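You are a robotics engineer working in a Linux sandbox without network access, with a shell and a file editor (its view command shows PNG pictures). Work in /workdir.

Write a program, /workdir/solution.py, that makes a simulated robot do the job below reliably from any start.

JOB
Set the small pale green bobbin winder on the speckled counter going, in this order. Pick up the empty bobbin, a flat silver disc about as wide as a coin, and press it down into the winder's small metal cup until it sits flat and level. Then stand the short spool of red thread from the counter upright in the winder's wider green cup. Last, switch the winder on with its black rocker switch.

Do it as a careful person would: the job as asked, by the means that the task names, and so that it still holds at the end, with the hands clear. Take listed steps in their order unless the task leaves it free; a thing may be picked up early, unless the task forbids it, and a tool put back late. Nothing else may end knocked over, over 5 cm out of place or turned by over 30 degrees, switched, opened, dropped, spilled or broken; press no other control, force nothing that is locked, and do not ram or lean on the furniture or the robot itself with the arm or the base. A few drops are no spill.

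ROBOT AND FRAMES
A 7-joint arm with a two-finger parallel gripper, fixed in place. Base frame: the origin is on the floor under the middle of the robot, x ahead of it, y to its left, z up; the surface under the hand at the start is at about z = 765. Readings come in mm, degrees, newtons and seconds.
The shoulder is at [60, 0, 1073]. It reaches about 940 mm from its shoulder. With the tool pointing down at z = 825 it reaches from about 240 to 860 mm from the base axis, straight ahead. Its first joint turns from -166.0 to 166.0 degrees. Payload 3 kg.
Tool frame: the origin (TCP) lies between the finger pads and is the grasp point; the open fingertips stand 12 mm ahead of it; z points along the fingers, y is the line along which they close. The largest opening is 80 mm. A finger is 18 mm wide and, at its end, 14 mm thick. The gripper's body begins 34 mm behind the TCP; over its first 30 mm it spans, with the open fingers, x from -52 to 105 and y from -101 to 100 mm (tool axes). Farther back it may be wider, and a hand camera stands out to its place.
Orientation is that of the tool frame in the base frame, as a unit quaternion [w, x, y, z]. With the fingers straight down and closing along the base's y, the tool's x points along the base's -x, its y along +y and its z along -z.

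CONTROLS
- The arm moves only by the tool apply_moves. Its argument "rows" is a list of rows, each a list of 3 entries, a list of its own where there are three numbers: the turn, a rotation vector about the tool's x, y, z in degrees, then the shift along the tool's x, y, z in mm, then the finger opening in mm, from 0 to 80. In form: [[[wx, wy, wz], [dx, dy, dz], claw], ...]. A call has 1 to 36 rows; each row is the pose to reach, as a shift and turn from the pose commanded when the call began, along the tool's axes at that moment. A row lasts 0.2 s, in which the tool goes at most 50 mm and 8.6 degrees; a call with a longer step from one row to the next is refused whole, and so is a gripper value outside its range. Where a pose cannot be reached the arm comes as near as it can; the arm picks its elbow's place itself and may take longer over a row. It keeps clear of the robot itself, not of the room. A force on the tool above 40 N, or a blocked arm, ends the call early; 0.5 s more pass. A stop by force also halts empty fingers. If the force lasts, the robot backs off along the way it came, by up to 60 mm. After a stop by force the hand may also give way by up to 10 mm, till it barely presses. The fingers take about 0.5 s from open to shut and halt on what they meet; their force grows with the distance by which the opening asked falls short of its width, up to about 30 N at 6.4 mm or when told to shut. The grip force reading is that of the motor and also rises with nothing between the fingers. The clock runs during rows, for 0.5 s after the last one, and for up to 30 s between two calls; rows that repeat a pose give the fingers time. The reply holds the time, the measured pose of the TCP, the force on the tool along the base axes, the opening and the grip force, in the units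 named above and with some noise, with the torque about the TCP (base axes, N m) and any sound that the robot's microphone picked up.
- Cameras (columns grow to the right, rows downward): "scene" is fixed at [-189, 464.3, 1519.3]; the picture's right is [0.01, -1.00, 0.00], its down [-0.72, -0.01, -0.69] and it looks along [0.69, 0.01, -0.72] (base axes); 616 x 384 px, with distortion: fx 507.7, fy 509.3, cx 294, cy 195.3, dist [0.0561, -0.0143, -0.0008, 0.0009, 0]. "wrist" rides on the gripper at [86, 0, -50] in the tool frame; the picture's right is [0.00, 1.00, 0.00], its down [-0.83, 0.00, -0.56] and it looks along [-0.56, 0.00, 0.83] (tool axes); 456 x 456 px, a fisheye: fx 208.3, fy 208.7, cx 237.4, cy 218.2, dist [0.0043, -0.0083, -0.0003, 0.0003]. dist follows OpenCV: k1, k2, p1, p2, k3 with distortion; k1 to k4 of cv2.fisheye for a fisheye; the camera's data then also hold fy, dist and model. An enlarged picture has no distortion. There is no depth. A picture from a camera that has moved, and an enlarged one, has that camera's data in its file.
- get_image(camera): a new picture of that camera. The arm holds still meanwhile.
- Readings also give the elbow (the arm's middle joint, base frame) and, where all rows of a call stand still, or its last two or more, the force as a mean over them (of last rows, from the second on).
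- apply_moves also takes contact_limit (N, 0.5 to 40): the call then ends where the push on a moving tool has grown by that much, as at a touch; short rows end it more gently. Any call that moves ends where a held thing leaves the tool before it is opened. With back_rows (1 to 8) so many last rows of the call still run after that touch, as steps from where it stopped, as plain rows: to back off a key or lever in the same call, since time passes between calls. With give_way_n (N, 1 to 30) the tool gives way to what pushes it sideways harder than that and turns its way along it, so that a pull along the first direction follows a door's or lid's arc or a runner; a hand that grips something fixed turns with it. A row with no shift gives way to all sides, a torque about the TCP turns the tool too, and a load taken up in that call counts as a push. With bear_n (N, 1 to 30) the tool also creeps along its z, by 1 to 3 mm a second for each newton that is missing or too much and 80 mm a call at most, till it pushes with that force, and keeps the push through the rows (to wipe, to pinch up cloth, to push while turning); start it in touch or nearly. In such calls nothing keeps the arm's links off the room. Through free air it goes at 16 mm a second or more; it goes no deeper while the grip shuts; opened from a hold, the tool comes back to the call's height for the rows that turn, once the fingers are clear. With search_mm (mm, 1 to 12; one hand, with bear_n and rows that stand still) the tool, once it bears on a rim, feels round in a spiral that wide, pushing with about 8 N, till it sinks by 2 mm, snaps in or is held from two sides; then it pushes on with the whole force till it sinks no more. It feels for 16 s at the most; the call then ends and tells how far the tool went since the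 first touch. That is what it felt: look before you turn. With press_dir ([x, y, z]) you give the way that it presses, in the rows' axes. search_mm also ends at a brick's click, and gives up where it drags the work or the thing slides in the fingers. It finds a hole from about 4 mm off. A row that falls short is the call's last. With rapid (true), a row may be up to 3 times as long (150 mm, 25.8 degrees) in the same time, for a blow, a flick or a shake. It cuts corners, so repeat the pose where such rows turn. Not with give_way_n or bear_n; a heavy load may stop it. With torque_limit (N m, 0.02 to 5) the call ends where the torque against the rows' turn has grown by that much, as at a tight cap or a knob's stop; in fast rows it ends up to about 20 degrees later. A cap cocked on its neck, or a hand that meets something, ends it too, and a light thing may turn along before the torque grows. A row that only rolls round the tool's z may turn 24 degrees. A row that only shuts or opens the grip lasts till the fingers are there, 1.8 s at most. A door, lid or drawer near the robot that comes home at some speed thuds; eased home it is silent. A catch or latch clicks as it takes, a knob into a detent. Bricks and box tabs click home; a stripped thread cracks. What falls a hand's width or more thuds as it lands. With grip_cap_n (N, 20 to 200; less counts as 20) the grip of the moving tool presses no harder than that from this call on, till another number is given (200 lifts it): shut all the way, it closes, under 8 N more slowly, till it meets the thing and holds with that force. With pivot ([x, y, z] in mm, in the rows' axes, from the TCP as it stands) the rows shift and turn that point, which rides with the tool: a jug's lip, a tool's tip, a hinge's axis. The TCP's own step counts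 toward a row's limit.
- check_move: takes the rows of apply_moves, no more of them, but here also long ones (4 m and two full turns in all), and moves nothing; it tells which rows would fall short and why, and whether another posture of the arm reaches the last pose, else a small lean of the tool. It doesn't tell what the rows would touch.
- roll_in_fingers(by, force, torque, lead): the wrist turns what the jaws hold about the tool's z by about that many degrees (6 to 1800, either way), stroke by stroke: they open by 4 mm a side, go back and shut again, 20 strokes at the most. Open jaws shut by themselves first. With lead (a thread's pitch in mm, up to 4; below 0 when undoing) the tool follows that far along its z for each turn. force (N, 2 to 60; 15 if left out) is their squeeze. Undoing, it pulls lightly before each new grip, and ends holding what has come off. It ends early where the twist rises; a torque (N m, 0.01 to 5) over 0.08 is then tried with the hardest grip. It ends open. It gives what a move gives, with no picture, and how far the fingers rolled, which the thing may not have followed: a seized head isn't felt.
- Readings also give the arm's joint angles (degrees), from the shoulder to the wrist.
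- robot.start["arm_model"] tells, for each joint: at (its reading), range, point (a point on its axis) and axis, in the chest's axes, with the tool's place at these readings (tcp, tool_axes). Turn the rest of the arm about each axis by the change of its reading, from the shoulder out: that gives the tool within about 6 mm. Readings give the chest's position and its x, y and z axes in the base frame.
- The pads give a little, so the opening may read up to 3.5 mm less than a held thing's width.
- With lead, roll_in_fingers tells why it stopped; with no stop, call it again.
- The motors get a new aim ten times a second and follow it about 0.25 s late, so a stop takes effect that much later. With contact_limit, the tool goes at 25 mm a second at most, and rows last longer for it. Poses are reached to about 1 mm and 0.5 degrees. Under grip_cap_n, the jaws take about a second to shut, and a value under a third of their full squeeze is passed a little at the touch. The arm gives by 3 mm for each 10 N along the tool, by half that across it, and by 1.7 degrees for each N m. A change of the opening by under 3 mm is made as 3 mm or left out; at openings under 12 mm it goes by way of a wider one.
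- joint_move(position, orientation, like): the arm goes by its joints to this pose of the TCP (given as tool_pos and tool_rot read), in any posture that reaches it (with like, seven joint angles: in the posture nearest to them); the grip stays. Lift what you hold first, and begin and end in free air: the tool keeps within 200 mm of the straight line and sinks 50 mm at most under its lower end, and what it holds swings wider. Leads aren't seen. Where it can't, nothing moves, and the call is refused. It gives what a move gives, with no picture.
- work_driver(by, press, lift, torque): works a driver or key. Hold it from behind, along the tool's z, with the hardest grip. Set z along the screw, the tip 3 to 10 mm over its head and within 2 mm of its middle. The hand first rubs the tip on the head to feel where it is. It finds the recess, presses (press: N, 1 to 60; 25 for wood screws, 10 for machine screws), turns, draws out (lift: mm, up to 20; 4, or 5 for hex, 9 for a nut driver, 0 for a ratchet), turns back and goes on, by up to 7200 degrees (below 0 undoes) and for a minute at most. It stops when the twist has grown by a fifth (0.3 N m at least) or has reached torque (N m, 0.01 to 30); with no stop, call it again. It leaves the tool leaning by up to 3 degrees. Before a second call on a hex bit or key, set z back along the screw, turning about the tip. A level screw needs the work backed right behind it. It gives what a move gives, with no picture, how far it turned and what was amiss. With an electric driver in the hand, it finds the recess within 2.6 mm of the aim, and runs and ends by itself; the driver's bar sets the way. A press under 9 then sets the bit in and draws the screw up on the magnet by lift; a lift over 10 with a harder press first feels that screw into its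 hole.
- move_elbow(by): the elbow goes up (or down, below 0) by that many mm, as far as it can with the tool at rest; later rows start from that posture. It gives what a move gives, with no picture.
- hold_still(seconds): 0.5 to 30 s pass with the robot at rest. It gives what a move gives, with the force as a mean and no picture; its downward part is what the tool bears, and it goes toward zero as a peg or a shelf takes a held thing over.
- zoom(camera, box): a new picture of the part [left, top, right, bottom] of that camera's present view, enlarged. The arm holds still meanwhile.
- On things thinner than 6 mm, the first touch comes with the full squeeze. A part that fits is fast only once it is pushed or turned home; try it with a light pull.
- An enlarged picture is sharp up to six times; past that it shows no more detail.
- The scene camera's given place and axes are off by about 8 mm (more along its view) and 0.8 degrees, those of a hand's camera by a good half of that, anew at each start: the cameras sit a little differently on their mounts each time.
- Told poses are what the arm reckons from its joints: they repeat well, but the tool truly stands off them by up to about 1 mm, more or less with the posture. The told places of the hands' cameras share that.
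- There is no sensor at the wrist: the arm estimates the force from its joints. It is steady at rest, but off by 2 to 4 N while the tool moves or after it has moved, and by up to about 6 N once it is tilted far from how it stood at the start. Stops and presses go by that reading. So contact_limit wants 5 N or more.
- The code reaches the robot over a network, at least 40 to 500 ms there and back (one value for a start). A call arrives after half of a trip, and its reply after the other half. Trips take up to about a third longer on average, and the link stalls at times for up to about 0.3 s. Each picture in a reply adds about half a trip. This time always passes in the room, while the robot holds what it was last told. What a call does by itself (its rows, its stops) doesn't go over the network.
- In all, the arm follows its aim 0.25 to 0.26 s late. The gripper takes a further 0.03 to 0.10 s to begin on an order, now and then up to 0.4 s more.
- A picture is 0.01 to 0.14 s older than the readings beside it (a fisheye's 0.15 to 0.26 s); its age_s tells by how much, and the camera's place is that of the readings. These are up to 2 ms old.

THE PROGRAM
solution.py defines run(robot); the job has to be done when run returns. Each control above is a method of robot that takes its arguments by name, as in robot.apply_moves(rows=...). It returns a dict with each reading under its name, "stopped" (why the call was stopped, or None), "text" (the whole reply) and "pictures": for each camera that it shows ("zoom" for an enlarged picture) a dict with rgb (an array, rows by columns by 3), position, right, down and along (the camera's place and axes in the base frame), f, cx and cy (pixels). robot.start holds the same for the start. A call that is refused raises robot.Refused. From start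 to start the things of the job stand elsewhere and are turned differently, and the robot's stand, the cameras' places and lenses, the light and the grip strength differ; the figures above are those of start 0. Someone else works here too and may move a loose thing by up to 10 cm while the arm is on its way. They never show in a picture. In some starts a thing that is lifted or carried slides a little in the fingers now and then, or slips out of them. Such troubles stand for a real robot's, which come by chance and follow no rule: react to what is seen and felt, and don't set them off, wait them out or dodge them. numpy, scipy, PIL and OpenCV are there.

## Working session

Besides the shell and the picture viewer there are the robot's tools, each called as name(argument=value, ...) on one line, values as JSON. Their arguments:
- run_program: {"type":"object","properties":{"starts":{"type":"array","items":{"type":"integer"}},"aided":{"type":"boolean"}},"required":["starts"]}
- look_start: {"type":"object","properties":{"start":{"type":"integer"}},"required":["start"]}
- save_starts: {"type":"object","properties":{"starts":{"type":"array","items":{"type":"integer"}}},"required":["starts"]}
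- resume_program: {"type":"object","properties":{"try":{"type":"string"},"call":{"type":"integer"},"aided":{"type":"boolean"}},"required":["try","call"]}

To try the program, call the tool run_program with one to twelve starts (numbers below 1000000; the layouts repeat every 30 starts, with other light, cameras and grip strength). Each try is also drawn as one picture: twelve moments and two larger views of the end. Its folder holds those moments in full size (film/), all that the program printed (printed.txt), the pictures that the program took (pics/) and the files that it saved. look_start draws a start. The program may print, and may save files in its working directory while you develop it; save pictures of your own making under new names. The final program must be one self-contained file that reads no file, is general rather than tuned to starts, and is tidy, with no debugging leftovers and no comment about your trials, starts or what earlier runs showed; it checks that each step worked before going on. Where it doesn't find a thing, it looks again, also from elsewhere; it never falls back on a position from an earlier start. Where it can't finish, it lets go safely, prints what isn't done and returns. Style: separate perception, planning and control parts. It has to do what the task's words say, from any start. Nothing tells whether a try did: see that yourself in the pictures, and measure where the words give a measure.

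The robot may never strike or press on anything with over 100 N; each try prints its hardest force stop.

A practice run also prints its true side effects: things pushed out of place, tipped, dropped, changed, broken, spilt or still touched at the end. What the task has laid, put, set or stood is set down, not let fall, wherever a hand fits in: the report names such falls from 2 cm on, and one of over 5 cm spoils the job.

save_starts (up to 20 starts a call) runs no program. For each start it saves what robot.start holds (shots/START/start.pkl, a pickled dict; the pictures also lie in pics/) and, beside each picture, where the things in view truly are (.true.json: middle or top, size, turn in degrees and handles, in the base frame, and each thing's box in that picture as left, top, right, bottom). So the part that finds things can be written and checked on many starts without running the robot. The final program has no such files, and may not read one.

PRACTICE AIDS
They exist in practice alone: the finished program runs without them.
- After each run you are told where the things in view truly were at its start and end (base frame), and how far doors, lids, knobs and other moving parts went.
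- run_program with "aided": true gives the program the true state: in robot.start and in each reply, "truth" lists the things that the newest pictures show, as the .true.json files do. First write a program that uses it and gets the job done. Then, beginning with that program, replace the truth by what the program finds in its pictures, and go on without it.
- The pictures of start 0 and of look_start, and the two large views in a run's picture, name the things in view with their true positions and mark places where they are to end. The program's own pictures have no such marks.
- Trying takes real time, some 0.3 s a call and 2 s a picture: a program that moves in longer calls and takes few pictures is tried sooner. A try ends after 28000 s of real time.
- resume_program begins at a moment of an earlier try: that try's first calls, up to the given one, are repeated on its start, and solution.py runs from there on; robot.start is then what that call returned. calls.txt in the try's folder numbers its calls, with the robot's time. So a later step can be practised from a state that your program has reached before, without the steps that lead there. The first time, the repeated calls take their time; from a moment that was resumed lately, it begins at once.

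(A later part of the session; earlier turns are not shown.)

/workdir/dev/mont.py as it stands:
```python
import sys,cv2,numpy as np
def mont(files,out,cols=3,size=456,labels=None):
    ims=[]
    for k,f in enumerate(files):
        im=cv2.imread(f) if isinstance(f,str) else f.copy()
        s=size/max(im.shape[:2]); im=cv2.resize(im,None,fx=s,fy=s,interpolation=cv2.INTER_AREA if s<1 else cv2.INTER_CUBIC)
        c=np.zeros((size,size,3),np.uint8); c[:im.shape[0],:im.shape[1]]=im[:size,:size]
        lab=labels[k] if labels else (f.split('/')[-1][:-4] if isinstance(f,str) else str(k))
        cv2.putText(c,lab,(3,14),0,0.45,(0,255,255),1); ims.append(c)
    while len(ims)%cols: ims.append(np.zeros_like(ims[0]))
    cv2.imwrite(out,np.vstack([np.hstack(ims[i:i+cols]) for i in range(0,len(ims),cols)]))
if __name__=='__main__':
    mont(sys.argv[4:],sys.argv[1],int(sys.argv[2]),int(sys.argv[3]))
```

run_program(starts=[201,202,203,204,205,206,207,208,209,210])

```text
start 201: the program ran to its end; ended at 88 s after 77 calls; force stops 0; side effects: none; picture: runs/058_start201/film.png
truly, at the start (base frame, mm): empty bobbin middle [346.0, 544.0, 771.0], turned 164.0 degrees; bobbin winder bobbin seat top [448.0, 705.0, 811.0], turned -45.0 degrees; thread spool middle [165.0, 448.0, 786.0], turned 143.0 degrees; bobbin winder spool holder top [400.0, 760.0, 808.0], turned -45.0 degrees; bobbin winder power switch middle [400.0, 711.0, 813.0], turned to -7.0 degrees (shut -7.0, open 7.0); sewing machine handwheel middle [236.0, 768.0, 985.0], turned to 0.0 degrees (shut 0.0, open 360.0); thread spool middle [290.0, 502.0, 786.0], turned 45.0 degrees; sewing machine stitch dial middle [131.0, 774.0, 915.0], turned to 0.0 degrees (shut 0.0, open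 70.0); thread spool middle [156.0, 863.0, 1071.0], turned 45.0 degrees; sewing machine power switch middle [230.0, 774.0, 805.0], turned to -7.0 degrees (shut -7.0, open 7.0); laminator reverse button middle [527.0, 534.0, 858.0], slid to -0.0 (shut 0.0, open 3.0); bobbin winder spindle cup middle [448.0, 705.0, 811.0], turned to 0.0 degrees (shut 0.0, open 360.0); bobbin winder middle [417.0, 728.0, 794.0], turned -45.0 degrees
truly, at the end (base frame, mm): empty bobbin middle [448.0, 706.0, 817.0], turned -165.0 degrees; bobbin winder bobbin seat top [448.0, 705.0, 811.0], turned -154.0 degrees; thread spool middle [400.0, 760.0, 829.0], turned -167.0 degrees; bobbin winder spool holder top [400.0, 760.0, 808.0], turned -45.0 degrees; bobbin winder power switch middle [400.0, 710.0, 813.0], turned to 7.0 degrees (shut -7.0, open 7.0); thread spool middle [290.0, 502.0, 786.0], turned 45.0 degrees; sewing machine handwheel middle [236.0, 768.0, 985.0], turned to 0.0 degrees (shut 0.0, open 360.0); sewing machine power switch middle [230.0, 774.0, 805.0], turned to -7.0 degrees (shut -7.0, open 7.0); bobbin winder spindle cup middle [448.0, 705.0, 811.0], turned to 2771.0 degrees (shut 0.0, open 360.0); bobbin winder middle [417.0, 728.0, 794.0], turned -45.0 degrees; sewing machine stitch dial middle [131.0, 774.0, 915.0], turned to 0.0 degrees (shut 0.0, open 70.0); laminator reverse button middle [527.0, 534.0, 858.0], slid to -0.0 (shut 0.0, open 3.0); thread spool middle [156.0, 863.0, 1071.0], turned 45.0 degrees; card in a laminating pouch middle [495.0, 311.0, 795.0], turned -45.0 degrees; sewing machine middle [94.0, 928.0, 915.0], turned -45.0 degrees; laminator middle [615.0, 431.0, 810.0], turned -45.0 degrees
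truly, parts that move: bobbin winder power switch turns from -7 (shut) to 7 (open) degrees: -7 at the start, -7 to 7 on the way, 7 at the end; sewing machine handwheel turns from 0 (shut) to 360 (open) degrees: 0 at the start, 0 to 0 on the way, 0 at the end; sewing machine stitch dial turns from 0 (shut) to 70 (open) degrees: 0 at the start, 0 to 0 on the way, 0 at the end; sewing machine power switch turns from -7 (shut) to 7 (open) degrees: -7 at the start, -7 to -7 on the way, -7 at the end; laminator reverse button slides from 0 (shut) to 3 (open) mm: -0 at the start, -0 to -0 on the way, -0 at the end; bobbin winder spindle cup turns from 0 (shut) to 360 (open) degrees: 0 at the start, -1.1 to 2771 on the way, 2771 at the end
Done: the bobbin and the spool are in their cups and the winder runs.

start 202: the program ran to its end; ended at 240 s after 244 calls; force stops 1, the hardest at 40 N; side effects: none; picture: runs/058_start202/film.png
truly, at the start (base frame, mm): empty bobbin middle [126.0, 477.0, 771.0], turned 112.0 degrees; bobbin winder bobbin seat top [448.0, 634.0, 811.0], turned -45.0 degrees; thread spool middle [229.0, 517.0, 786.0], turned -93.0 degrees; bobbin winder spool holder top [400.0, 689.0, 808.0], turned -45.0 degrees; bobbin winder power switch middle [400.0, 640.0, 813.0], turned to -7.0 degrees (shut -7.0, open 7.0); laminator reverse button middle [527.0, 463.0, 858.0], slid to -0.0 (shut 0.0, open 3.0); card in a laminating pouch middle [495.0, 240.0, 795.0], turned -45.0 degrees; thread spool middle [290.0, 431.0, 786.0], turned 45.0 degrees; laminator middle [615.0, 360.0, 810.0], turned -45.0 degrees; sewing machine handwheel middle [236.0, 698.0, 985.0], turned to 0.0 degrees (shut 0.0, open 360.0)
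truly, at the end (base frame, mm): empty bobbin middle [449.0, 636.0, 817.0], turned -49.0 degrees; bobbin winder bobbin seat top [448.0, 634.0, 811.0], turned -68.0 degrees; thread spool middle [399.0, 690.0, 829.0], turned -48.0 degrees; bobbin winder spool holder top [400.0, 689.0, 808.0], turned -45.0 degrees; bobbin winder power switch middle [399.0, 640.0, 813.0], turned to 7.0 degrees (shut -7.0, open 7.0); thread spool middle [290.0, 431.0, 786.0], turned 45.0 degrees; sewing machine handwheel middle [236.0, 698.0, 985.0], turned to 0.0 degrees (shut 0.0, open 360.0); sewing machine power switch middle [230.0, 704.0, 805.0], turned to -7.0 degrees (shut -7.0, open 7.0); bobbin winder spindle cup middle [448.0, 634.0, 811.0], turned to 2857.4 degrees (shut 0.0, open 360.0); bobbin winder middle [417.0, 658.0, 794.0], turned -45.0 degrees; sewing machine stitch dial middle [131.0, 704.0, 915.0], turned to 0.0 degrees (shut 0.0, open 70.0); laminator reverse button middle [527.0, 463.0, 858.0], slid to -0.0 (shut 0.0, open 3.0); thread spool middle [156.0, 792.0, 1071.0], turned 45.0 degrees; card in a laminating pouch middle [495.0, 240.0, 795.0], turned -45.0 degrees; sewing machine middle [94.0, 857.0, 915.0], turned -45.0 degrees; laminator middle [615.0, 360.0, 810.0], turned -45.0 degrees
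truly, parts that move: bobbin winder power switch turns from -7 (shut) to 7 (open) degrees: -7 at the start, -7 to 7 on the way, 7 at the end; laminator reverse button slides from 0 (shut) to 3 (open) mm: -0 at the start, -0 to -0 on the way, -0 at the end; sewing machine handwheel turns from 0 (shut) to 360 (open) degrees: 0 at the start, 0 to 0 on the way, 0 at the end; sewing machine stitch dial turns from 0 (shut) to 70 (open) degrees: 0 at the start, 0 to 0 on the way, 0 at the end; sewing machine power switch turns from -7 (shut) to 7 (open) degrees: -7 at the start, -7 to -7 on the way, -7 at the end; bobbin winder spindle cup turns from 0 (shut) to 360 (open) degrees: 0 at the start, 0 to 2857.4 on the way, 2857.4 at the end; thread drawer slides from 0 (shut) to 379 (open) mm: 0 at the start, 0 to 0 on the way, 0 at the end; bobbins drawer slides from 0 (shut) to 379 (open) mm: 0 at the start, 0 to 0 on the way, 0 at the end
Done: the bobbin and the spool are in their cups and the winder runs.

start 203: the program ran to its end; ended at 110 s after 85 calls; force stops 0; side effects: none; picture: runs/058_start203/film.png
truly, at the start (base frame, mm): empty bobbin middle [370.0, 563.0, 771.0], turned -148.0 degrees; bobbin winder bobbin seat top [483.0, 670.0, 811.0], turned -45.0 degrees; thread spool middle [253.0, 354.0, 786.0], turned -132.0 degrees; bobbin winder spool holder top [435.0, 725.0, 808.0], turned -45.0 degrees; bobbin winder power switch middle [435.0, 675.0, 813.0], turned to -7.0 degrees (shut -7.0, open 7.0); card in a laminating pouch middle [530.0, 276.0, 795.0], turned -45.0 degrees
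truly, at the end (base frame, mm): empty bobbin middle [483.0, 670.0, 817.0], turned 112.0 degrees; bobbin winder bobbin seat top [483.0, 670.0, 811.0], turned 104.0 degrees; thread spool middle [435.0, 724.0, 829.0], turned -90.0 degrees; bobbin winder spool holder top [435.0, 725.0, 808.0], turned -45.0 degrees; bobbin winder power switch middle [435.0, 675.0, 813.0], turned to 7.0 degrees (shut -7.0, open 7.0); thread spool middle [325.0, 467.0, 786.0], turned 45.0 degrees; sewing machine handwheel middle [271.0, 733.0, 985.0], turned to 0.0 degrees (shut 0.0, open 360.0); sewing machine power switch middle [265.0, 739.0, 805.0], turned to -7.0 degrees (shut -7.0, open 7.0); bobbin winder spindle cup middle [483.0, 670.0, 811.0], turned to 3389.0 degrees (shut 0.0, open 360.0); bobbin winder middle [453.0, 693.0, 794.0], turned -45.0 degrees; sewing machine stitch dial middle [167.0, 739.0, 915.0], turned to 0.0 degrees (shut 0.0, open 70.0); laminator reverse button middle [562.0, 498.0, 858.0], slid to -0.0 (shut 0.0, open 3.0); thread spool middle [191.0, 827.0, 1071.0], turned 45.0 degrees; card in a laminating pouch middle [530.0, 276.0, 795.0], turned -45.0 degrees; sewing machine middle [129.0, 893.0, 915.0], turned -45.0 degrees; laminator middle [651.0, 396.0, 810.0], turned -45.0 degrees
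truly, parts that move: bobbin winder power switch turns from -7 (shut) to 7 (open) degrees: -7 at the start, -7 to 7 on the way, 7 at the end; sewing machine handwheel turns from 0 (shut) to 360 (open) degrees: 0 at the start, 0 to 0 on the way, 0 at the end; laminator reverse button slides from 0 (shut) to 3 (open) mm: -0 at the start, -0 to -0 on the way, -0 at the end; sewing machine stitch dial turns from 0 (shut) to 70 (open) degrees: 0 at the start, 0 to 0 on the way, 0 at the end; bobbin winder spindle cup turns from 0 (shut) to 360 (open) degrees: 0 at the start, -1.1 to 3389 on the way, 3389 at the end; sewing machine power switch turns from -7 (shut) to 7 (open) degrees: -7 at the start, -7 to -7 on the way, -7 at the end
Done: the bobbin and the spool are in their cups and the winder runs.

start 204: the program ran to its end; ended at 93 s after 82 calls; force stops 0; side effects: none; picture: runs/058_start204/film.png
truly, at the start (base frame, mm): empty bobbin middle [357.0, 390.0, 771.0], turned 65.0 degrees; bobbin winder bobbin seat top [765.0, 132.0, 811.0], turned -90.0 degrees; thread spool middle [371.0, 163.0, 786.0], turned 0.0 degrees; bobbin winder spool holder top [770.0, 205.0, 808.0], turned -90.0 degrees; bobbin winder power switch middle [735.0, 170.0, 813.0], turned to -7.0 degrees (shut -7.0, open 7.0); sewing machine stitch dial middle [590.0, 405.0, 915.0], turned to 0.0 degrees (shut 0.0, open 70.0); sewing machine handwheel middle [660.0, 326.0, 985.0], turned to 0.0 degrees (shut 0.0, open 360.0); thread spool middle [670.0, 450.0, 1071.0], turned 0.0 degrees; thread spool middle [510.0, 100.0, 786.0], turned 0.0 degrees; sewing machine power switch middle [660.0, 335.0, 805.0], turned to -7.0 degrees (shut -7.0, open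 7.0); sewing machine middle [673.0, 540.0, 915.0], turned -90.0 degrees; leather bookmark middle [420.0, 570.0, 766.0], turned -90.0 degrees; sewing machine foot lever middle [660.0, 609.0, 933.0], turned to 0.2 degrees (shut 0.0, open 40.0)
truly, at the end (base frame, mm): empty bobbin middle [766.0, 132.0, 817.0], turned -147.0 degrees; bobbin winder bobbin seat top [765.0, 132.0, 811.0], turned 10.0 degrees; thread spool middle [770.0, 205.0, 829.0], turned 81.0 degrees; bobbin winder spool holder top [770.0, 205.0, 808.0], turned -90.0 degrees; bobbin winder power switch middle [735.0, 170.0, 813.0], turned to 7.0 degrees (shut -7.0, open 7.0); thread spool middle [510.0, 100.0, 786.0], turned 0.0 degrees; sewing machine handwheel middle [660.0, 326.0, 985.0], turned to 0.0 degrees (shut 0.0, open 360.0); sewing machine power switch middle [660.0, 335.0, 805.0], turned to -7.0 degrees (shut -7.0, open 7.0); bobbin winder spindle cup middle [765.0, 132.0, 811.0], turned to 2979.9 degrees (shut 0.0, open 360.0); bobbin winder middle [760.0, 170.0, 794.0], turned -90.0 degrees; sewing machine stitch dial middle [590.0, 405.0, 915.0], turned to 0.0 degrees (shut 0.0, open 70.0); laminator reverse button middle [700.0, -45.0, 858.0], slid to -0.0 (shut 0.0, open 3.0); thread spool middle [670.0, 450.0, 1071.0], turned 0.0 degrees; card in a laminating pouch middle [520.0, -180.0, 795.0], turned -90.0 degrees; sewing machine middle [673.0, 540.0, 915.0], turned -90.0 degrees; laminator middle [690.0, -180.0, 810.0], turned -90.0 degrees
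truly, parts that move: bobbin winder power switch turns from -7 (shut) to 7 (open) degrees: -7 at the start, -7 to 7 on the way, 7 at the end; sewing machine stitch dial turns from 0 (shut) to 70 (open) degrees: 0 at the start, 0 to 0 on the way, 0 at the end; sewing machine handwheel turns from 0 (shut) to 360 (open) degrees: 0 at the start, 0 to 0 on the way, 0 at the end; sewing machine power switch turns from -7 (shut) to 7 (open) degrees: -7 at the start, -7 to -7 on the way, -7 at the end; sewing machine foot lever turns from 0 (shut) to 40 (open) degrees: 0.2 at the start, 0.2 to 0.2 on the way, 0.2 at the end; laminator reverse button slides from 0 (shut) to 3 (open) mm: -0 at the start, -0 to -0 on the way, -0 at the end; bobbin winder spindle cup turns from 0 (shut) to 360 (open) degrees: 0 at the start, -0.6 to 2979.9 on the way, 2979.9 at the end; sewing machine bobbin door turns from 0 (shut) to 92 (open) degrees: 0 at the start, 0 to 0 on the way, 0 at the end
Done: the bobbin and the spool are in their cups and the winder runs.

start 205: the program ran to its end; ended at 93 s after 86 calls; force stops 0; side effects: none; picture: runs/058_start205/film.png
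truly, at the start (base frame, mm): empty bobbin middle [84.0, 422.0, 771.0], turned -101.0 degrees; bobbin winder bobbin seat top [448.0, 563.0, 811.0], turned -45.0 degrees; thread spool middle [358.0, 122.0, 786.0], turned 98.0 degrees; bobbin winder spool holder top [400.0, 619.0, 808.0], turned -45.0 degrees; bobbin winder power switch middle [400.0, 569.0, 813.0], turned to -7.0 degrees (shut -7.0, open 7.0); sewing machine handwheel middle [236.0, 627.0, 985.0], turned to 0.0 degrees (shut 0.0, open 360.0); sewing machine stitch dial middle [131.0, 633.0, 915.0], turned to 0.0 degrees (shut 0.0, open 70.0); thread spool middle [156.0, 721.0, 1071.0], turned 45.0 degrees; sewing machine power switch middle [230.0, 633.0, 805.0], turned to -7.0 degrees (shut -7.0, open 7.0); thread spool middle [290.0, 361.0, 786.0], turned 45.0 degrees; sewing machine middle [94.0, 787.0, 915.0], turned -45.0 degrees; bobbin winder spindle cup middle [448.0, 563.0, 811.0], turned to 0.0 degrees (shut 0.0, open 360.0); bobbin winder middle [417.0, 587.0, 794.0], turned -45.0 degrees; leather bookmark middle [-106.0, 629.0, 766.0], turned -45.0 degrees
truly, at the end (base frame, mm): empty bobbin middle [446.0, 564.0, 817.0], turned 6.0 degrees; bobbin winder bobbin seat top [448.0, 563.0, 811.0], turned 31.0 degrees; thread spool middle [400.0, 619.0, 829.0], turned -61.0 degrees; bobbin winder spool holder top [400.0, 619.0, 808.0], turned -45.0 degrees; bobbin winder power switch middle [399.0, 569.0, 813.0], turned to 7.0 degrees (shut -7.0, open 7.0); thread spool middle [290.0, 361.0, 786.0], turned 45.0 degrees; sewing machine handwheel middle [236.0, 627.0, 985.0], turned to 0.0 degrees (shut 0.0, open 360.0); sewing machine power switch middle [230.0, 633.0, 805.0], turned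 to -7.0 degrees (shut -7.0, open 7.0); bobbin winder spindle cup middle [448.0, 563.0, 811.0], turned to 2956.0 degrees (shut 0.0, open 360.0); bobbin winder middle [417.0, 587.0, 794.0], turned -45.0 degrees; laminator reverse button middle [527.0, 392.0, 858.0], slid to -0.0 (shut 0.0, open 3.0); thread spool middle [156.0, 721.0, 1071.0], turned 45.0 degrees; card in a laminating pouch middle [495.0, 170.0, 795.0], turned -45.0 degrees; sewing machine middle [94.0, 787.0, 915.0], turned -45.0 degrees; laminator middle [615.0, 290.0, 810.0], turned -45.0 degrees; bobbin winder cord middle [566.0, 690.0, 796.0]
truly, parts that move: bobbin winder power switch turns from -7 (shut) to 7 (open) degrees: -7 at the start, -7 to 7 on the way, 7 at the end; sewing machine handwheel turns from 0 (shut) to 360 (open) degrees: 0 at the start, 0 to 0 on the way, 0 at the end; sewing machine stitch dial turns from 0 (shut) to 70 (open) degrees: 0 at the start, 0 to 0 on the way, 0 at the end; sewing machine power switch turns from -7 (shut) to 7 (open) degrees: -7 at the start, -7 to -7 on the way, -7 at the end; bobbin winder spindle cup turns from 0 (shut) to 360 (open) degrees: 0 at the start, -0.4 to 2956 on the way, 2956 at the end; laminator reverse button slides from 0 (shut) to 3 (open) mm: -0 at the start, -0 to -0 on the way, -0 at the end; thread drawer slides from 0 (shut) to 379 (open) mm: 0 at the start, 0 to 0 on the way, 0 at the end; laminator power switch turns from -7 (shut) to 7 (open) degrees: -7 at the start, -7 to -7 on the way, -7 at the end
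Done: the bobbin and the spool are in their cups and the winder runs.

start 206: the program ran to its end; ended at 98 s after 77 calls; force stops 0; side effects: none; picture: runs/058_start206/film.png
truly, at the start (base frame, mm): empty bobbin middle [282.0, 472.0, 771.0], turned 1.0 degrees; bobbin winder bobbin seat top [483.0, 599.0, 811.0], turned -45.0 degrees; thread spool middle [196.0, 395.0, 786.0], turned 78.0 degrees; bobbin winder spool holder top [435.0, 654.0, 808.0], turned -45.0 degrees; bobbin winder power switch middle [435.0, 605.0, 813.0], turned to -7.0 degrees (shut -7.0, open 7.0); sewing machine handwheel middle [271.0, 662.0, 985.0], turned to 0.0 degrees (shut 0.0, open 360.0); thread spool middle [191.0, 757.0, 1071.0], turned 45.0 degrees; sewing machine stitch dial middle [167.0, 668.0, 915.0], turned to 0.0 degrees (shut 0.0, open 70.0); sewing machine power switch middle [265.0, 668.0, 805.0], turned to -7.0 degrees (shut -7.0, open 7.0); sewing machine middle [129.0, 822.0, 915.0], turned -45.0 degrees; thread spool middle [325.0, 396.0, 786.0], turned 45.0 degrees
truly, at the end (base frame, mm): empty bobbin middle [484.0, 598.0, 817.0], turned -79.0 degrees; bobbin winder bobbin seat top [483.0, 599.0, 811.0], turned -175.0 degrees; thread spool middle [435.0, 655.0, 829.0], turned 130.0 degrees; bobbin winder spool holder top [435.0, 654.0, 808.0], turned -45.0 degrees; bobbin winder power switch middle [435.0, 604.0, 813.0], turned to 7.0 degrees (shut -7.0, open 7.0); thread spool middle [325.0, 396.0, 786.0], turned 45.0 degrees; sewing machine handwheel middle [271.0, 662.0, 985.0], turned to 0.0 degrees (shut 0.0, open 360.0); sewing machine power switch middle [265.0, 668.0, 805.0], turned to -7.0 degrees (shut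 -7.0, open 7.0); bobbin winder spindle cup middle [483.0, 599.0, 811.0], turned to 3470.3 degrees (shut 0.0, open 360.0); bobbin winder middle [453.0, 622.0, 794.0], turned -45.0 degrees; sewing machine stitch dial middle [167.0, 668.0, 915.0], turned to 0.0 degrees (shut 0.0, open 70.0); laminator reverse button middle [562.0, 428.0, 858.0], slid to -0.0 (shut 0.0, open 3.0); thread spool middle [191.0, 757.0, 1071.0], turned 45.0 degrees; card in a laminating pouch middle [530.0, 205.0, 795.0], turned -45.0 degrees; sewing machine middle [129.0, 822.0, 915.0], turned -45.0 degrees; laminator middle [651.0, 325.0, 810.0], turned -45.0 degrees
truly, parts that move: bobbin winder power switch turns from -7 (shut) to 7 (open) degrees: -7 at the start, -7 to 7 on the way, 7 at the end; sewing machine handwheel turns from 0 (shut) to 360 (open) degrees: 0 at the start, 0 to 0 on the way, 0 at the end; sewing machine stitch dial turns from 0 (shut) to 70 (open) degrees: 0 at the start, 0 to 0 on the way, 0 at the end; sewing machine power switch turns from -7 (shut) to 7 (open) degrees: -7 at the start, -7 to -7 on the way, -7 at the end; laminator reverse button slides from 0 (shut) to 3 (open) mm: -0 at the start, -0 to -0 on the way, -0 at the end; bobbin winder spindle cup turns from 0 (shut) to 360 (open) degrees: 0 at the start, 0 to 3470.3 on the way, 3470.3 at the end
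Done: the bobbin and the spool are in their cups and the winder runs.

start 207: the program ran to its end; ended at 99 s after 79 calls; force stops 0; side effects: none; picture: runs/058_start207/film.png
truly, at the start (base frame, mm): empty bobbin middle [413.0, 99.0, 771.0], turned 111.0 degrees; bobbin winder bobbin seat top [765.0, 132.0, 811.0], turned -90.0 degrees; thread spool middle [351.0, 150.0, 786.0], turned 117.0 degrees; bobbin winder spool holder top [770.0, 205.0, 808.0], turned -90.0 degrees; bobbin winder power switch middle [735.0, 170.0, 813.0], turned to -7.0 degrees (shut -7.0, open 7.0); laminator reverse button middle [700.0, -45.0, 858.0], slid to -0.0 (shut 0.0, open 3.0); card in a laminating pouch middle [520.0, -180.0, 795.0], turned -90.0 degrees; thread spool middle [510.0, 100.0, 786.0], turned 0.0 degrees; laminator middle [690.0, -180.0, 810.0], turned -90.0 degrees; sewing machine handwheel middle [660.0, 326.0, 985.0], turned to 0.0 degrees (shut 0.0, open 360.0); bobbin winder spindle cup middle [765.0, 132.0, 811.0], turned to 0.0 degrees (shut 0.0, open 360.0)
truly, at the end (base frame, mm): empty bobbin middle [765.0, 132.0, 817.0], turned 52.0 degrees; bobbin winder bobbin seat top [765.0, 132.0, 811.0], turned -12.0 degrees; thread spool middle [771.0, 204.0, 829.0], turned -93.0 degrees; bobbin winder spool holder top [770.0, 205.0, 808.0], turned -90.0 degrees; bobbin winder power switch middle [735.0, 170.0, 813.0], turned to 7.0 degrees (shut -7.0, open 7.0); thread spool middle [510.0, 100.0, 786.0], turned 0.0 degrees; sewing machine handwheel middle [660.0, 326.0, 985.0], turned to 0.0 degrees (shut 0.0, open 360.0); sewing machine power switch middle [660.0, 335.0, 805.0], turned to -7.0 degrees (shut -7.0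, open 7.0); bobbin winder spindle cup middle [765.0, 132.0, 811.0], turned to 2957.9 degrees (shut 0.0, open 360.0); bobbin winder middle [760.0, 170.0, 794.0], turned -90.0 degrees; laminator reverse button middle [700.0, -45.0, 858.0], slid to -0.0 (shut 0.0, open 3.0); thread spool middle [670.0, 450.0, 1071.0], turned 0.0 degrees; card in a laminating pouch middle [520.0, -180.0, 795.0], turned -90.0 degrees; sewing machine middle [673.0, 540.0, 915.0], turned -90.0 degrees; laminator middle [690.0, -180.0, 810.0], turned -90.0 degrees; bobbin winder cord middle [938.0, 138.0, 796.0]
truly, parts that move: bobbin winder power switch turns from -7 (shut) to 7 (open) degrees: -7 at the start, -7 to 7 on the way, 7 at the end; laminator reverse button slides from 0 (shut) to 3 (open) mm: -0 at the start, -0 to -0 on the way, -0 at the end; sewing machine handwheel turns from 0 (shut) to 360 (open) degrees: 0 at the start, 0 to 0 on the way, 0 at the end; bobbin winder spindle cup turns from 0 (shut) to 360 (open) degrees: 0 at the start, 0 to 2957.9 on the way, 2957.9 at the end; sewing machine stitch dial turns from 0 (shut) to 70 (open) degrees: 0 at the start, 0 to 0 on the way, 0 at the end; sewing machine power switch turns from -7 (shut) to 7 (open) degrees: -7 at the start, -7 to -7 on the way, -7 at the end
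Done: the bobbin and the spool are in their cups and the winder runs.

start 208: the program ran to its end; ended at 136 s after 89 calls; force stops 0; side effects: none; picture: runs/058_start208/film.png
truly, at the start (base frame, mm): empty bobbin middle [190.0, 476.0, 771.0], turned -19.0 degrees; bobbin winder bobbin seat top [448.0, 563.0, 811.0], turned -45.0 degrees; thread spool middle [304.0, 172.0, 786.0], turned 44.0 degrees; bobbin winder spool holder top [400.0, 619.0, 808.0], turned -45.0 degrees; bobbin winder power switch middle [400.0, 569.0, 813.0], turned to -7.0 degrees (shut -7.0, open 7.0); thread spool middle [156.0, 721.0, 1071.0], turned 45.0 degrees; sewing machine stitch dial middle [131.0, 633.0, 915.0], turned to 0.0 degrees (shut 0.0, open 70.0); sewing machine handwheel middle [236.0, 627.0, 985.0], turned to 0.0 degrees (shut 0.0, open 360.0); sewing machine middle [94.0, 787.0, 915.0], turned -45.0 degrees; sewing machine reverse button middle [-59.0, 846.0, 985.0], slid to -0.0 (shut 0.0, open 3.0); sewing machine start button middle [-59.0, 846.0, 950.0], slid to -0.0 (shut 0.0, open 3.0); sewing machine power switch middle [230.0, 633.0, 805.0], turned to -7.0 degrees (shut -7.0, open 7.0); leather bookmark middle [-106.0, 629.0, 766.0], turned -45.0 degrees; sewing machine needle bar middle [-13.0, 870.0, 899.0], slid to 0.3 (shut 0.0, open 20.0); leather bookmark middle [-145.0, 668.0, 766.0], turned -45.0 degrees; sewing machine presser foot middle [-3.0, 881.0, 877.0], slid to 0.1 (shut 0.0, open 12.0)
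truly, at the end (base frame, mm): empty bobbin middle [448.0, 563.0, 817.0], turned 30.0 degrees; bobbin winder bobbin seat top [448.0, 563.0, 811.0], turned 116.0 degrees; thread spool middle [400.0, 618.0, 829.0], turned -114.0 degrees; bobbin winder spool holder top [400.0, 619.0, 808.0], turned -45.0 degrees; bobbin winder power switch middle [399.0, 569.0, 813.0], turned to 7.0 degrees (shut -7.0, open 7.0); thread spool middle [290.0, 361.0, 786.0], turned 45.0 degrees; sewing machine handwheel middle [236.0, 627.0, 985.0], turned to 0.0 degrees (shut 0.0, open 360.0); sewing machine power switch middle [230.0, 633.0, 805.0], turned to -7.0 degrees (shut -7.0, open 7.0); bobbin winder spindle cup middle [448.0, 563.0, 811.0], turned to 3760.6 degrees (shut 0.0, open 360.0); bobbin winder middle [417.0, 587.0, 794.0], turned -45.0 degrees; laminator reverse button middle [527.0, 392.0, 858.0], slid to -0.0 (shut 0.0, open 3.0); thread spool middle [156.0, 721.0, 1071.0], turned 45.0 degrees; card in a laminating pouch middle [495.0, 170.0, 795.0], turned -45.0 degrees; sewing machine middle [94.0, 787.0, 915.0], turned -45.0 degrees; laminator middle [615.0, 290.0, 810.0], turned -45.0 degrees; bobbin winder cord middle [566.0, 690.0, 796.0]
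truly, parts that move: bobbin winder power switch turns from -7 (shut) to 7 (open) degrees: -7 at the start, -7 to 7 on the way, 7 at the end; sewing machine stitch dial turns from 0 (shut) to 70 (open) degrees: 0 at the start, 0 to 0 on the way, 0 at the end; sewing machine handwheel turns from 0 (shut) to 360 (open) degrees: 0 at the start, 0 to 0 on the way, 0 at the end; sewing machine reverse button slides from 0 (shut) to 3 (open) mm: -0 at the start, -0 to -0 on the way, -0 at the end; sewing machine start button slides from 0 (shut) to 3 (open) mm: -0 at the start, -0 to -0 on the way, -0 at the end; sewing machine power switch turns from -7 (shut) to 7 (open) degrees: -7 at the start, -7 to -7 on the way, -7 at the end; sewing machine needle bar slides from 0 (shut) to 20 (open) mm: 0.3 at the start, 0.3 to 0.3 on the way, 0.3 at the end; sewing machine presser foot slides from 0 (shut) to 12 (open) mm: 0.1 at the start, 0.1 to 0.1 on the way, 0.1 at the end
Done: the bobbin and the spool are in their cups and the winder runs.

start 209: the program ran to its end; ended at 115 s after 81 calls; force stops 0; side effects: none; picture: runs/058_start209/film.png
truly, at the start (base frame, mm): empty bobbin middle [74.0, 573.0, 771.0], turned -80.0 degrees; bobbin winder bobbin seat top [412.0, 670.0, 811.0], turned -45.0 degrees; thread spool middle [282.0, 516.0, 786.0], turned 72.0 degrees; bobbin winder spool holder top [364.0, 725.0, 808.0], turned -45.0 degrees; bobbin winder power switch middle [364.0, 675.0, 813.0], turned to -7.0 degrees (shut -7.0, open 7.0); sewing machine handwheel middle [201.0, 733.0, 985.0], turned to 0.0 degrees (shut 0.0, open 360.0); sewing machine stitch dial middle [96.0, 739.0, 915.0], turned to 0.0 degrees (shut 0.0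, open 70.0); thread spool middle [120.0, 827.0, 1071.0], turned 45.0 degrees; thread spool middle [255.0, 467.0, 786.0], turned 45.0 degrees; sewing machine power switch middle [195.0, 739.0, 805.0], turned to -7.0 degrees (shut -7.0, open 7.0); sewing machine middle [59.0, 893.0, 915.0], turned -45.0 degrees; bobbin winder spindle cup middle [412.0, 670.0, 811.0], turned to 0.0 degrees (shut 0.0, open 360.0); bobbin winder middle [382.0, 693.0, 794.0], turned -45.0 degrees; laminator reverse button middle [492.0, 498.0, 858.0], slid to -0.0 (shut 0.0, open 3.0)
truly, at the end (base frame, mm): empty bobbin middle [412.0, 669.0, 817.0], turned 173.0 degrees; bobbin winder bobbin seat top [412.0, 670.0, 811.0], turned 178.0 degrees; thread spool middle [364.0, 726.0, 829.0], turned -137.0 degrees; bobbin winder spool holder top [364.0, 725.0, 808.0], turned -45.0 degrees; bobbin winder power switch middle [364.0, 675.0, 813.0], turned to 7.0 degrees (shut -7.0, open 7.0); thread spool middle [255.0, 467.0, 786.0], turned 45.0 degrees; sewing machine handwheel middle [201.0, 733.0, 985.0], turned to 0.0 degrees (shut 0.0, open 360.0); sewing machine power switch middle [195.0, 739.0, 805.0], turned to -7.0 degrees (shut -7.0, open 7.0); bobbin winder spindle cup middle [412.0, 670.0, 811.0], turned to 3823.1 degrees (shut 0.0, open 360.0); bobbin winder middle [382.0, 693.0, 794.0], turned -45.0 degrees; sewing machine stitch dial middle [96.0, 739.0, 915.0], turned to 0.0 degrees (shut 0.0, open 70.0); laminator reverse button middle [492.0, 498.0, 858.0], slid to -0.0 (shut 0.0, open 3.0); thread spool middle [120.0, 827.0, 1071.0], turned 45.0 degrees; card in a laminating pouch middle [460.0, 276.0, 795.0], turned -45.0 degrees; sewing machine middle [59.0, 893.0,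 915.0], turned -45.0 degrees; laminator middle [580.0, 396.0, 810.0], turned -45.0 degrees
truly, parts that move: bobbin winder power switch turns from -7 (shut) to 7 (open) degrees: -7 at the start, -7 to 7 on the way, 7 at the end; sewing machine handwheel turns from 0 (shut) to 360 (open) degrees: 0 at the start, 0 to 0 on the way, 0 at the end; sewing machine stitch dial turns from 0 (shut) to 70 (open) degrees: 0 at the start, 0 to 0 on the way, 0 at the end; sewing machine power switch turns from -7 (shut) to 7 (open) degrees: -7 at the start, -7 to -7 on the way, -7 at the end; bobbin winder spindle cup turns from 0 (shut) to 360 (open) degrees: 0 at the start, 0 to 3823.1 on the way, 3823.1 at the end; laminator reverse button slides from 0 (shut) to 3 (open) mm: -0 at the start, -0 to -0 on the way, -0 at the end; sewing machine bobbin door turns from 0 (shut) to 92 (open) degrees: 0 at the start, 0 to 0 on the way, 0 at the end
Done: the bobbin and the spool are in their cups and the winder runs.

start 210: the program ran to its end; ended at 121 s after 90 calls; force stops 0; side effects: none; picture: runs/058_start210/film.png
truly, at the start (base frame, mm): empty bobbin middle [356.0, 610.0, 771.0], turned -159.0 degrees; bobbin winder bobbin seat top [448.0, 634.0, 811.0], turned -45.0 degrees; thread spool middle [195.0, 621.0, 786.0], turned -74.0 degrees; bobbin winder spool holder top [400.0, 689.0, 808.0], turned -45.0 degrees; bobbin winder power switch middle [400.0, 640.0, 813.0], turned to -7.0 degrees (shut -7.0, open 7.0); sewing machine stitch dial middle [131.0, 704.0, 915.0], turned to 0.0 degrees (shut 0.0, open 70.0); thread spool middle [156.0, 792.0, 1071.0], turned 45.0 degrees; leather bookmark middle [-106.0, 700.0, 766.0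], turned -45.0 degrees
truly, at the end (base frame, mm): empty bobbin middle [448.0, 634.0, 817.0], turned 94.0 degrees; bobbin winder bobbin seat top [448.0, 634.0, 811.0], turned 160.0 degrees; thread spool middle [400.0, 689.0, 829.0], turned -172.0 degrees; bobbin winder spool holder top [400.0, 689.0, 808.0], turned -45.0 degrees; bobbin winder power switch middle [399.0, 640.0, 813.0], turned to 7.0 degrees (shut -7.0, open 7.0); thread spool middle [290.0, 431.0, 786.0], turned 45.0 degrees; sewing machine handwheel middle [236.0, 698.0, 985.0], turned to 0.0 degrees (shut 0.0, open 360.0); sewing machine power switch middle [230.0, 704.0, 805.0], turned to -7.0 degrees (shut -7.0, open 7.0); bobbin winder spindle cup middle [448.0, 634.0, 811.0], turned to 3084.8 degrees (shut 0.0, open 360.0); bobbin winder middle [417.0, 658.0, 794.0], turned -45.0 degrees; sewing machine stitch dial middle [131.0, 704.0, 915.0], turned to 0.0 degrees (shut 0.0, open 70.0); laminator reverse button middle [527.0, 463.0, 858.0], slid to -0.0 (shut 0.0, open 3.0); thread spool middle [156.0, 792.0, 1071.0], turned 45.0 degrees; card in a laminating pouch middle [495.0, 240.0, 795.0], turned -45.0 degrees; sewing machine middle [94.0, 857.0, 915.0], turned -45.0 degrees; laminator middle [615.0, 361.0, 810.0], turned -45.0 degrees
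truly, parts that move: bobbin winder power switch turns from -7 (shut) to 7 (open) degrees: -7 at the start, -7 to 7 on the way, 7 at the end; sewing machine stitch dial turns from 0 (shut) to 70 (open) degrees: 0 at the start, 0 to 0 on the way, 0 at the end; sewing machine handwheel turns from 0 (shut) to 360 (open) degrees: 0 at the start, 0 to 0 on the way, 0 at the end; sewing machine power switch turns from -7 (shut) to 7 (open) degrees: -7 at the start, -7 to -7 on the way, -7 at the end; bobbin winder spindle cup turns from 0 (shut) to 360 (open) degrees: 0 at the start, 0 to 3084.8 on the way, 3084.8 at the end; laminator reverse button slides from 0 (shut) to 3 (open) mm: -0 at the start, -0 to -0 on the way, -0 at the end
Done: the bobbin and the spool are in their cups and the winder runs.
```

View /workdir/runs/057_start200/film.png

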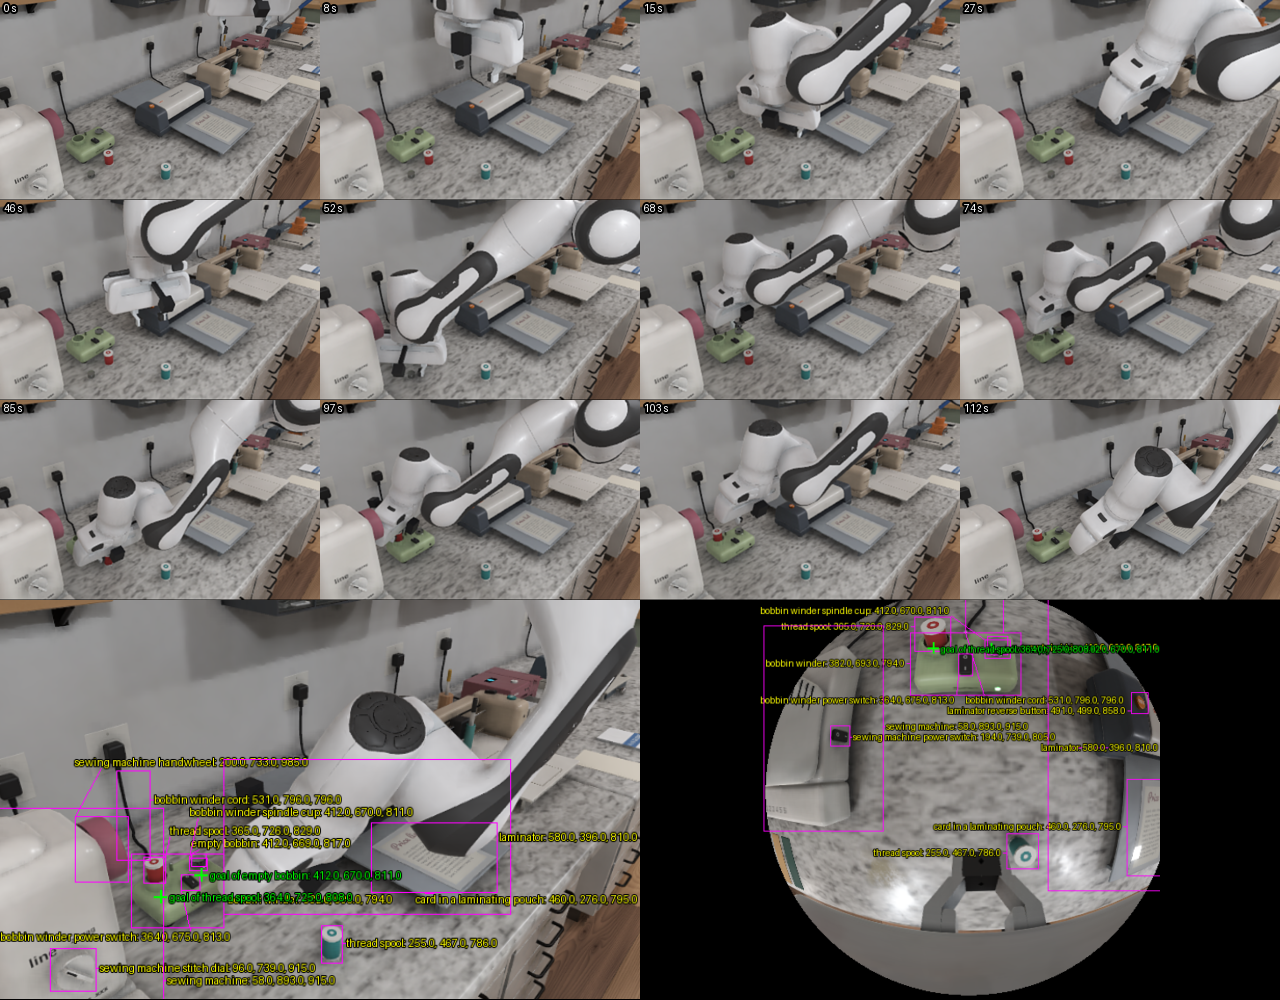

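```bash
cd /workdir; cmp solution.py old/final_v4.py && echo same; head -5 runs/058_start202/calls.txt | cut -c1-220; echo; grep -v "zoom\|get_image" runs/058_start202/calls.txt | cut -c1-200 | awk '{printf "%s\n",$0}' | head -120; cat dev/pics.py
```

```text
same
1 1.0 s apply_moves
2 1.1 s get_image
3 1.4 s zoom
4 3.5 s apply_moves
5 3.6 s get_image

1 1.0 s apply_moves
4 3.5 s apply_moves
6 6.9 s apply_moves
8 10.4 s apply_moves
10 14.1 s apply_moves
12 17.1 s apply_moves
16 20.5 s apply_moves
18 23.0 s apply_moves
29 28.7 s apply_moves
32 32.3 s apply_moves
33 33.7 s apply_moves
34 34.7 s apply_moves
36 38.3 s apply_moves
37 39.8 s apply_moves
38 41.1 s apply_moves
47 44.4 s apply_moves
49 46.1 s apply_moves
51 48.6 s apply_moves
53 51.2 s apply_moves
55 53.8 s apply_moves
57 59.9 s apply_moves
58 61.9 s apply_moves
69 69.5 s apply_moves
70 71.1 s apply_moves
90 79.3 s apply_moves
107 86.7 s apply_moves
128 96.3 s apply_moves
149 117.1 s apply_moves
151 119.7 s apply_moves
153 122.2 s apply_moves
155 124.8 s apply_moves
157 131.2 s apply_moves
158 133.0 s apply_moves
160 136.2 s apply_moves
161 137.6 s apply_moves
162 138.6 s apply_moves
164 143.5 s apply_moves
166 145.0 s apply_moves
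167 147.9 s apply_moves
168 148.9 s apply_moves
169 150.3 s apply_moves
170 151.7 s apply_moves
172 155.2 s apply_moves
175 158.8 s apply_moves
176 160.2 s apply_moves
177 161.2 s apply_moves
179 164.0 s apply_moves
182 166.3 s apply_moves
184 167.8 s apply_moves
185 170.0 s apply_moves
186 171.4 s apply_moves
188 173.0 s apply_moves
189 174.4 s apply_moves
191 177.0 s apply_moves
194 180.8 s apply_moves
195 182.2 s apply_moves
196 183.3 s apply_moves
198 184.8 s apply_moves
199 186.2 s apply_moves
200 187.7 s apply_moves
204 191.6 s apply_moves
207 195.5 s apply_moves
208 196.9 s apply_moves
209 197.9 s apply_moves
211 200.8 s apply_moves
213 202.0 s apply_moves
214 205.1 s apply_moves
215 206.3 s apply_moves
216 207.7 s apply_moves
218 210.6 s apply_moves
221 214.3 s apply_moves
222 215.7 s apply_moves
223 216.7 s apply_moves
225 220.2 s apply_moves
228 222.2 s apply_moves
230 223.4 s apply_moves
231 226.5 s apply_moves
232 227.9 s apply_moves
233 229.1 s apply_moves
234 230.5 s apply_moves
236 232.1 s apply_moves
239 234.0 s apply_moves
240 235.5 s apply_moves
241 237.1 s apply_moves
242 238.3 s apply_moves
243 240.1 s apply_moves
import sys,glob,os; sys.path.insert(0,'dev')
from mont import mont
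import cv2
run,a,b=sys.argv[1],int(sys.argv[2]),int(sys.argv[3])
fs=[f for f in sorted(glob.glob(f'runs/{run}/pics/*.png')) if a<=int(os.path.basename(f)[:3])<=b]
print([os.path.basename(f) for f in fs])
mont([cv2.imread(f) for f in fs],sys.argv[4],5,256,[os.path.basename(f)[:-4] for f in fs])
```

```bash
cd /workdir; cmp solution.py old/final_v4.py && echo same; wc -l solution.py; ls; ls -d */ | head -30; cat dev/pics.py
```

```text
same
1846 solution.py
build.sh
dev
long_runs.png
look186.png
m0.png
m1.png
m2.png
m3.png
m4.png
old
pics
runs
shots
solution.py
src
start0
tab.py
tab2.py
v.png
dev/
old/
pics/
runs/
shots/
src/
start0/
import sys,glob,os; sys.path.insert(0,'dev')
from mont import mont
import cv2
run,a,b=sys.argv[1],int(sys.argv[2]),int(sys.argv[3])
fs=[f for f in sorted(glob.glob(f'runs/{run}/pics/*.png')) if a<=int(os.path.basename(f)[:3])<=b]
print([os.path.basename(f) for f in fs])
mont([cv2.imread(f) for f in fs],sys.argv[4],5,256,[os.path.basename(f)[:-4] for f in fs])
```

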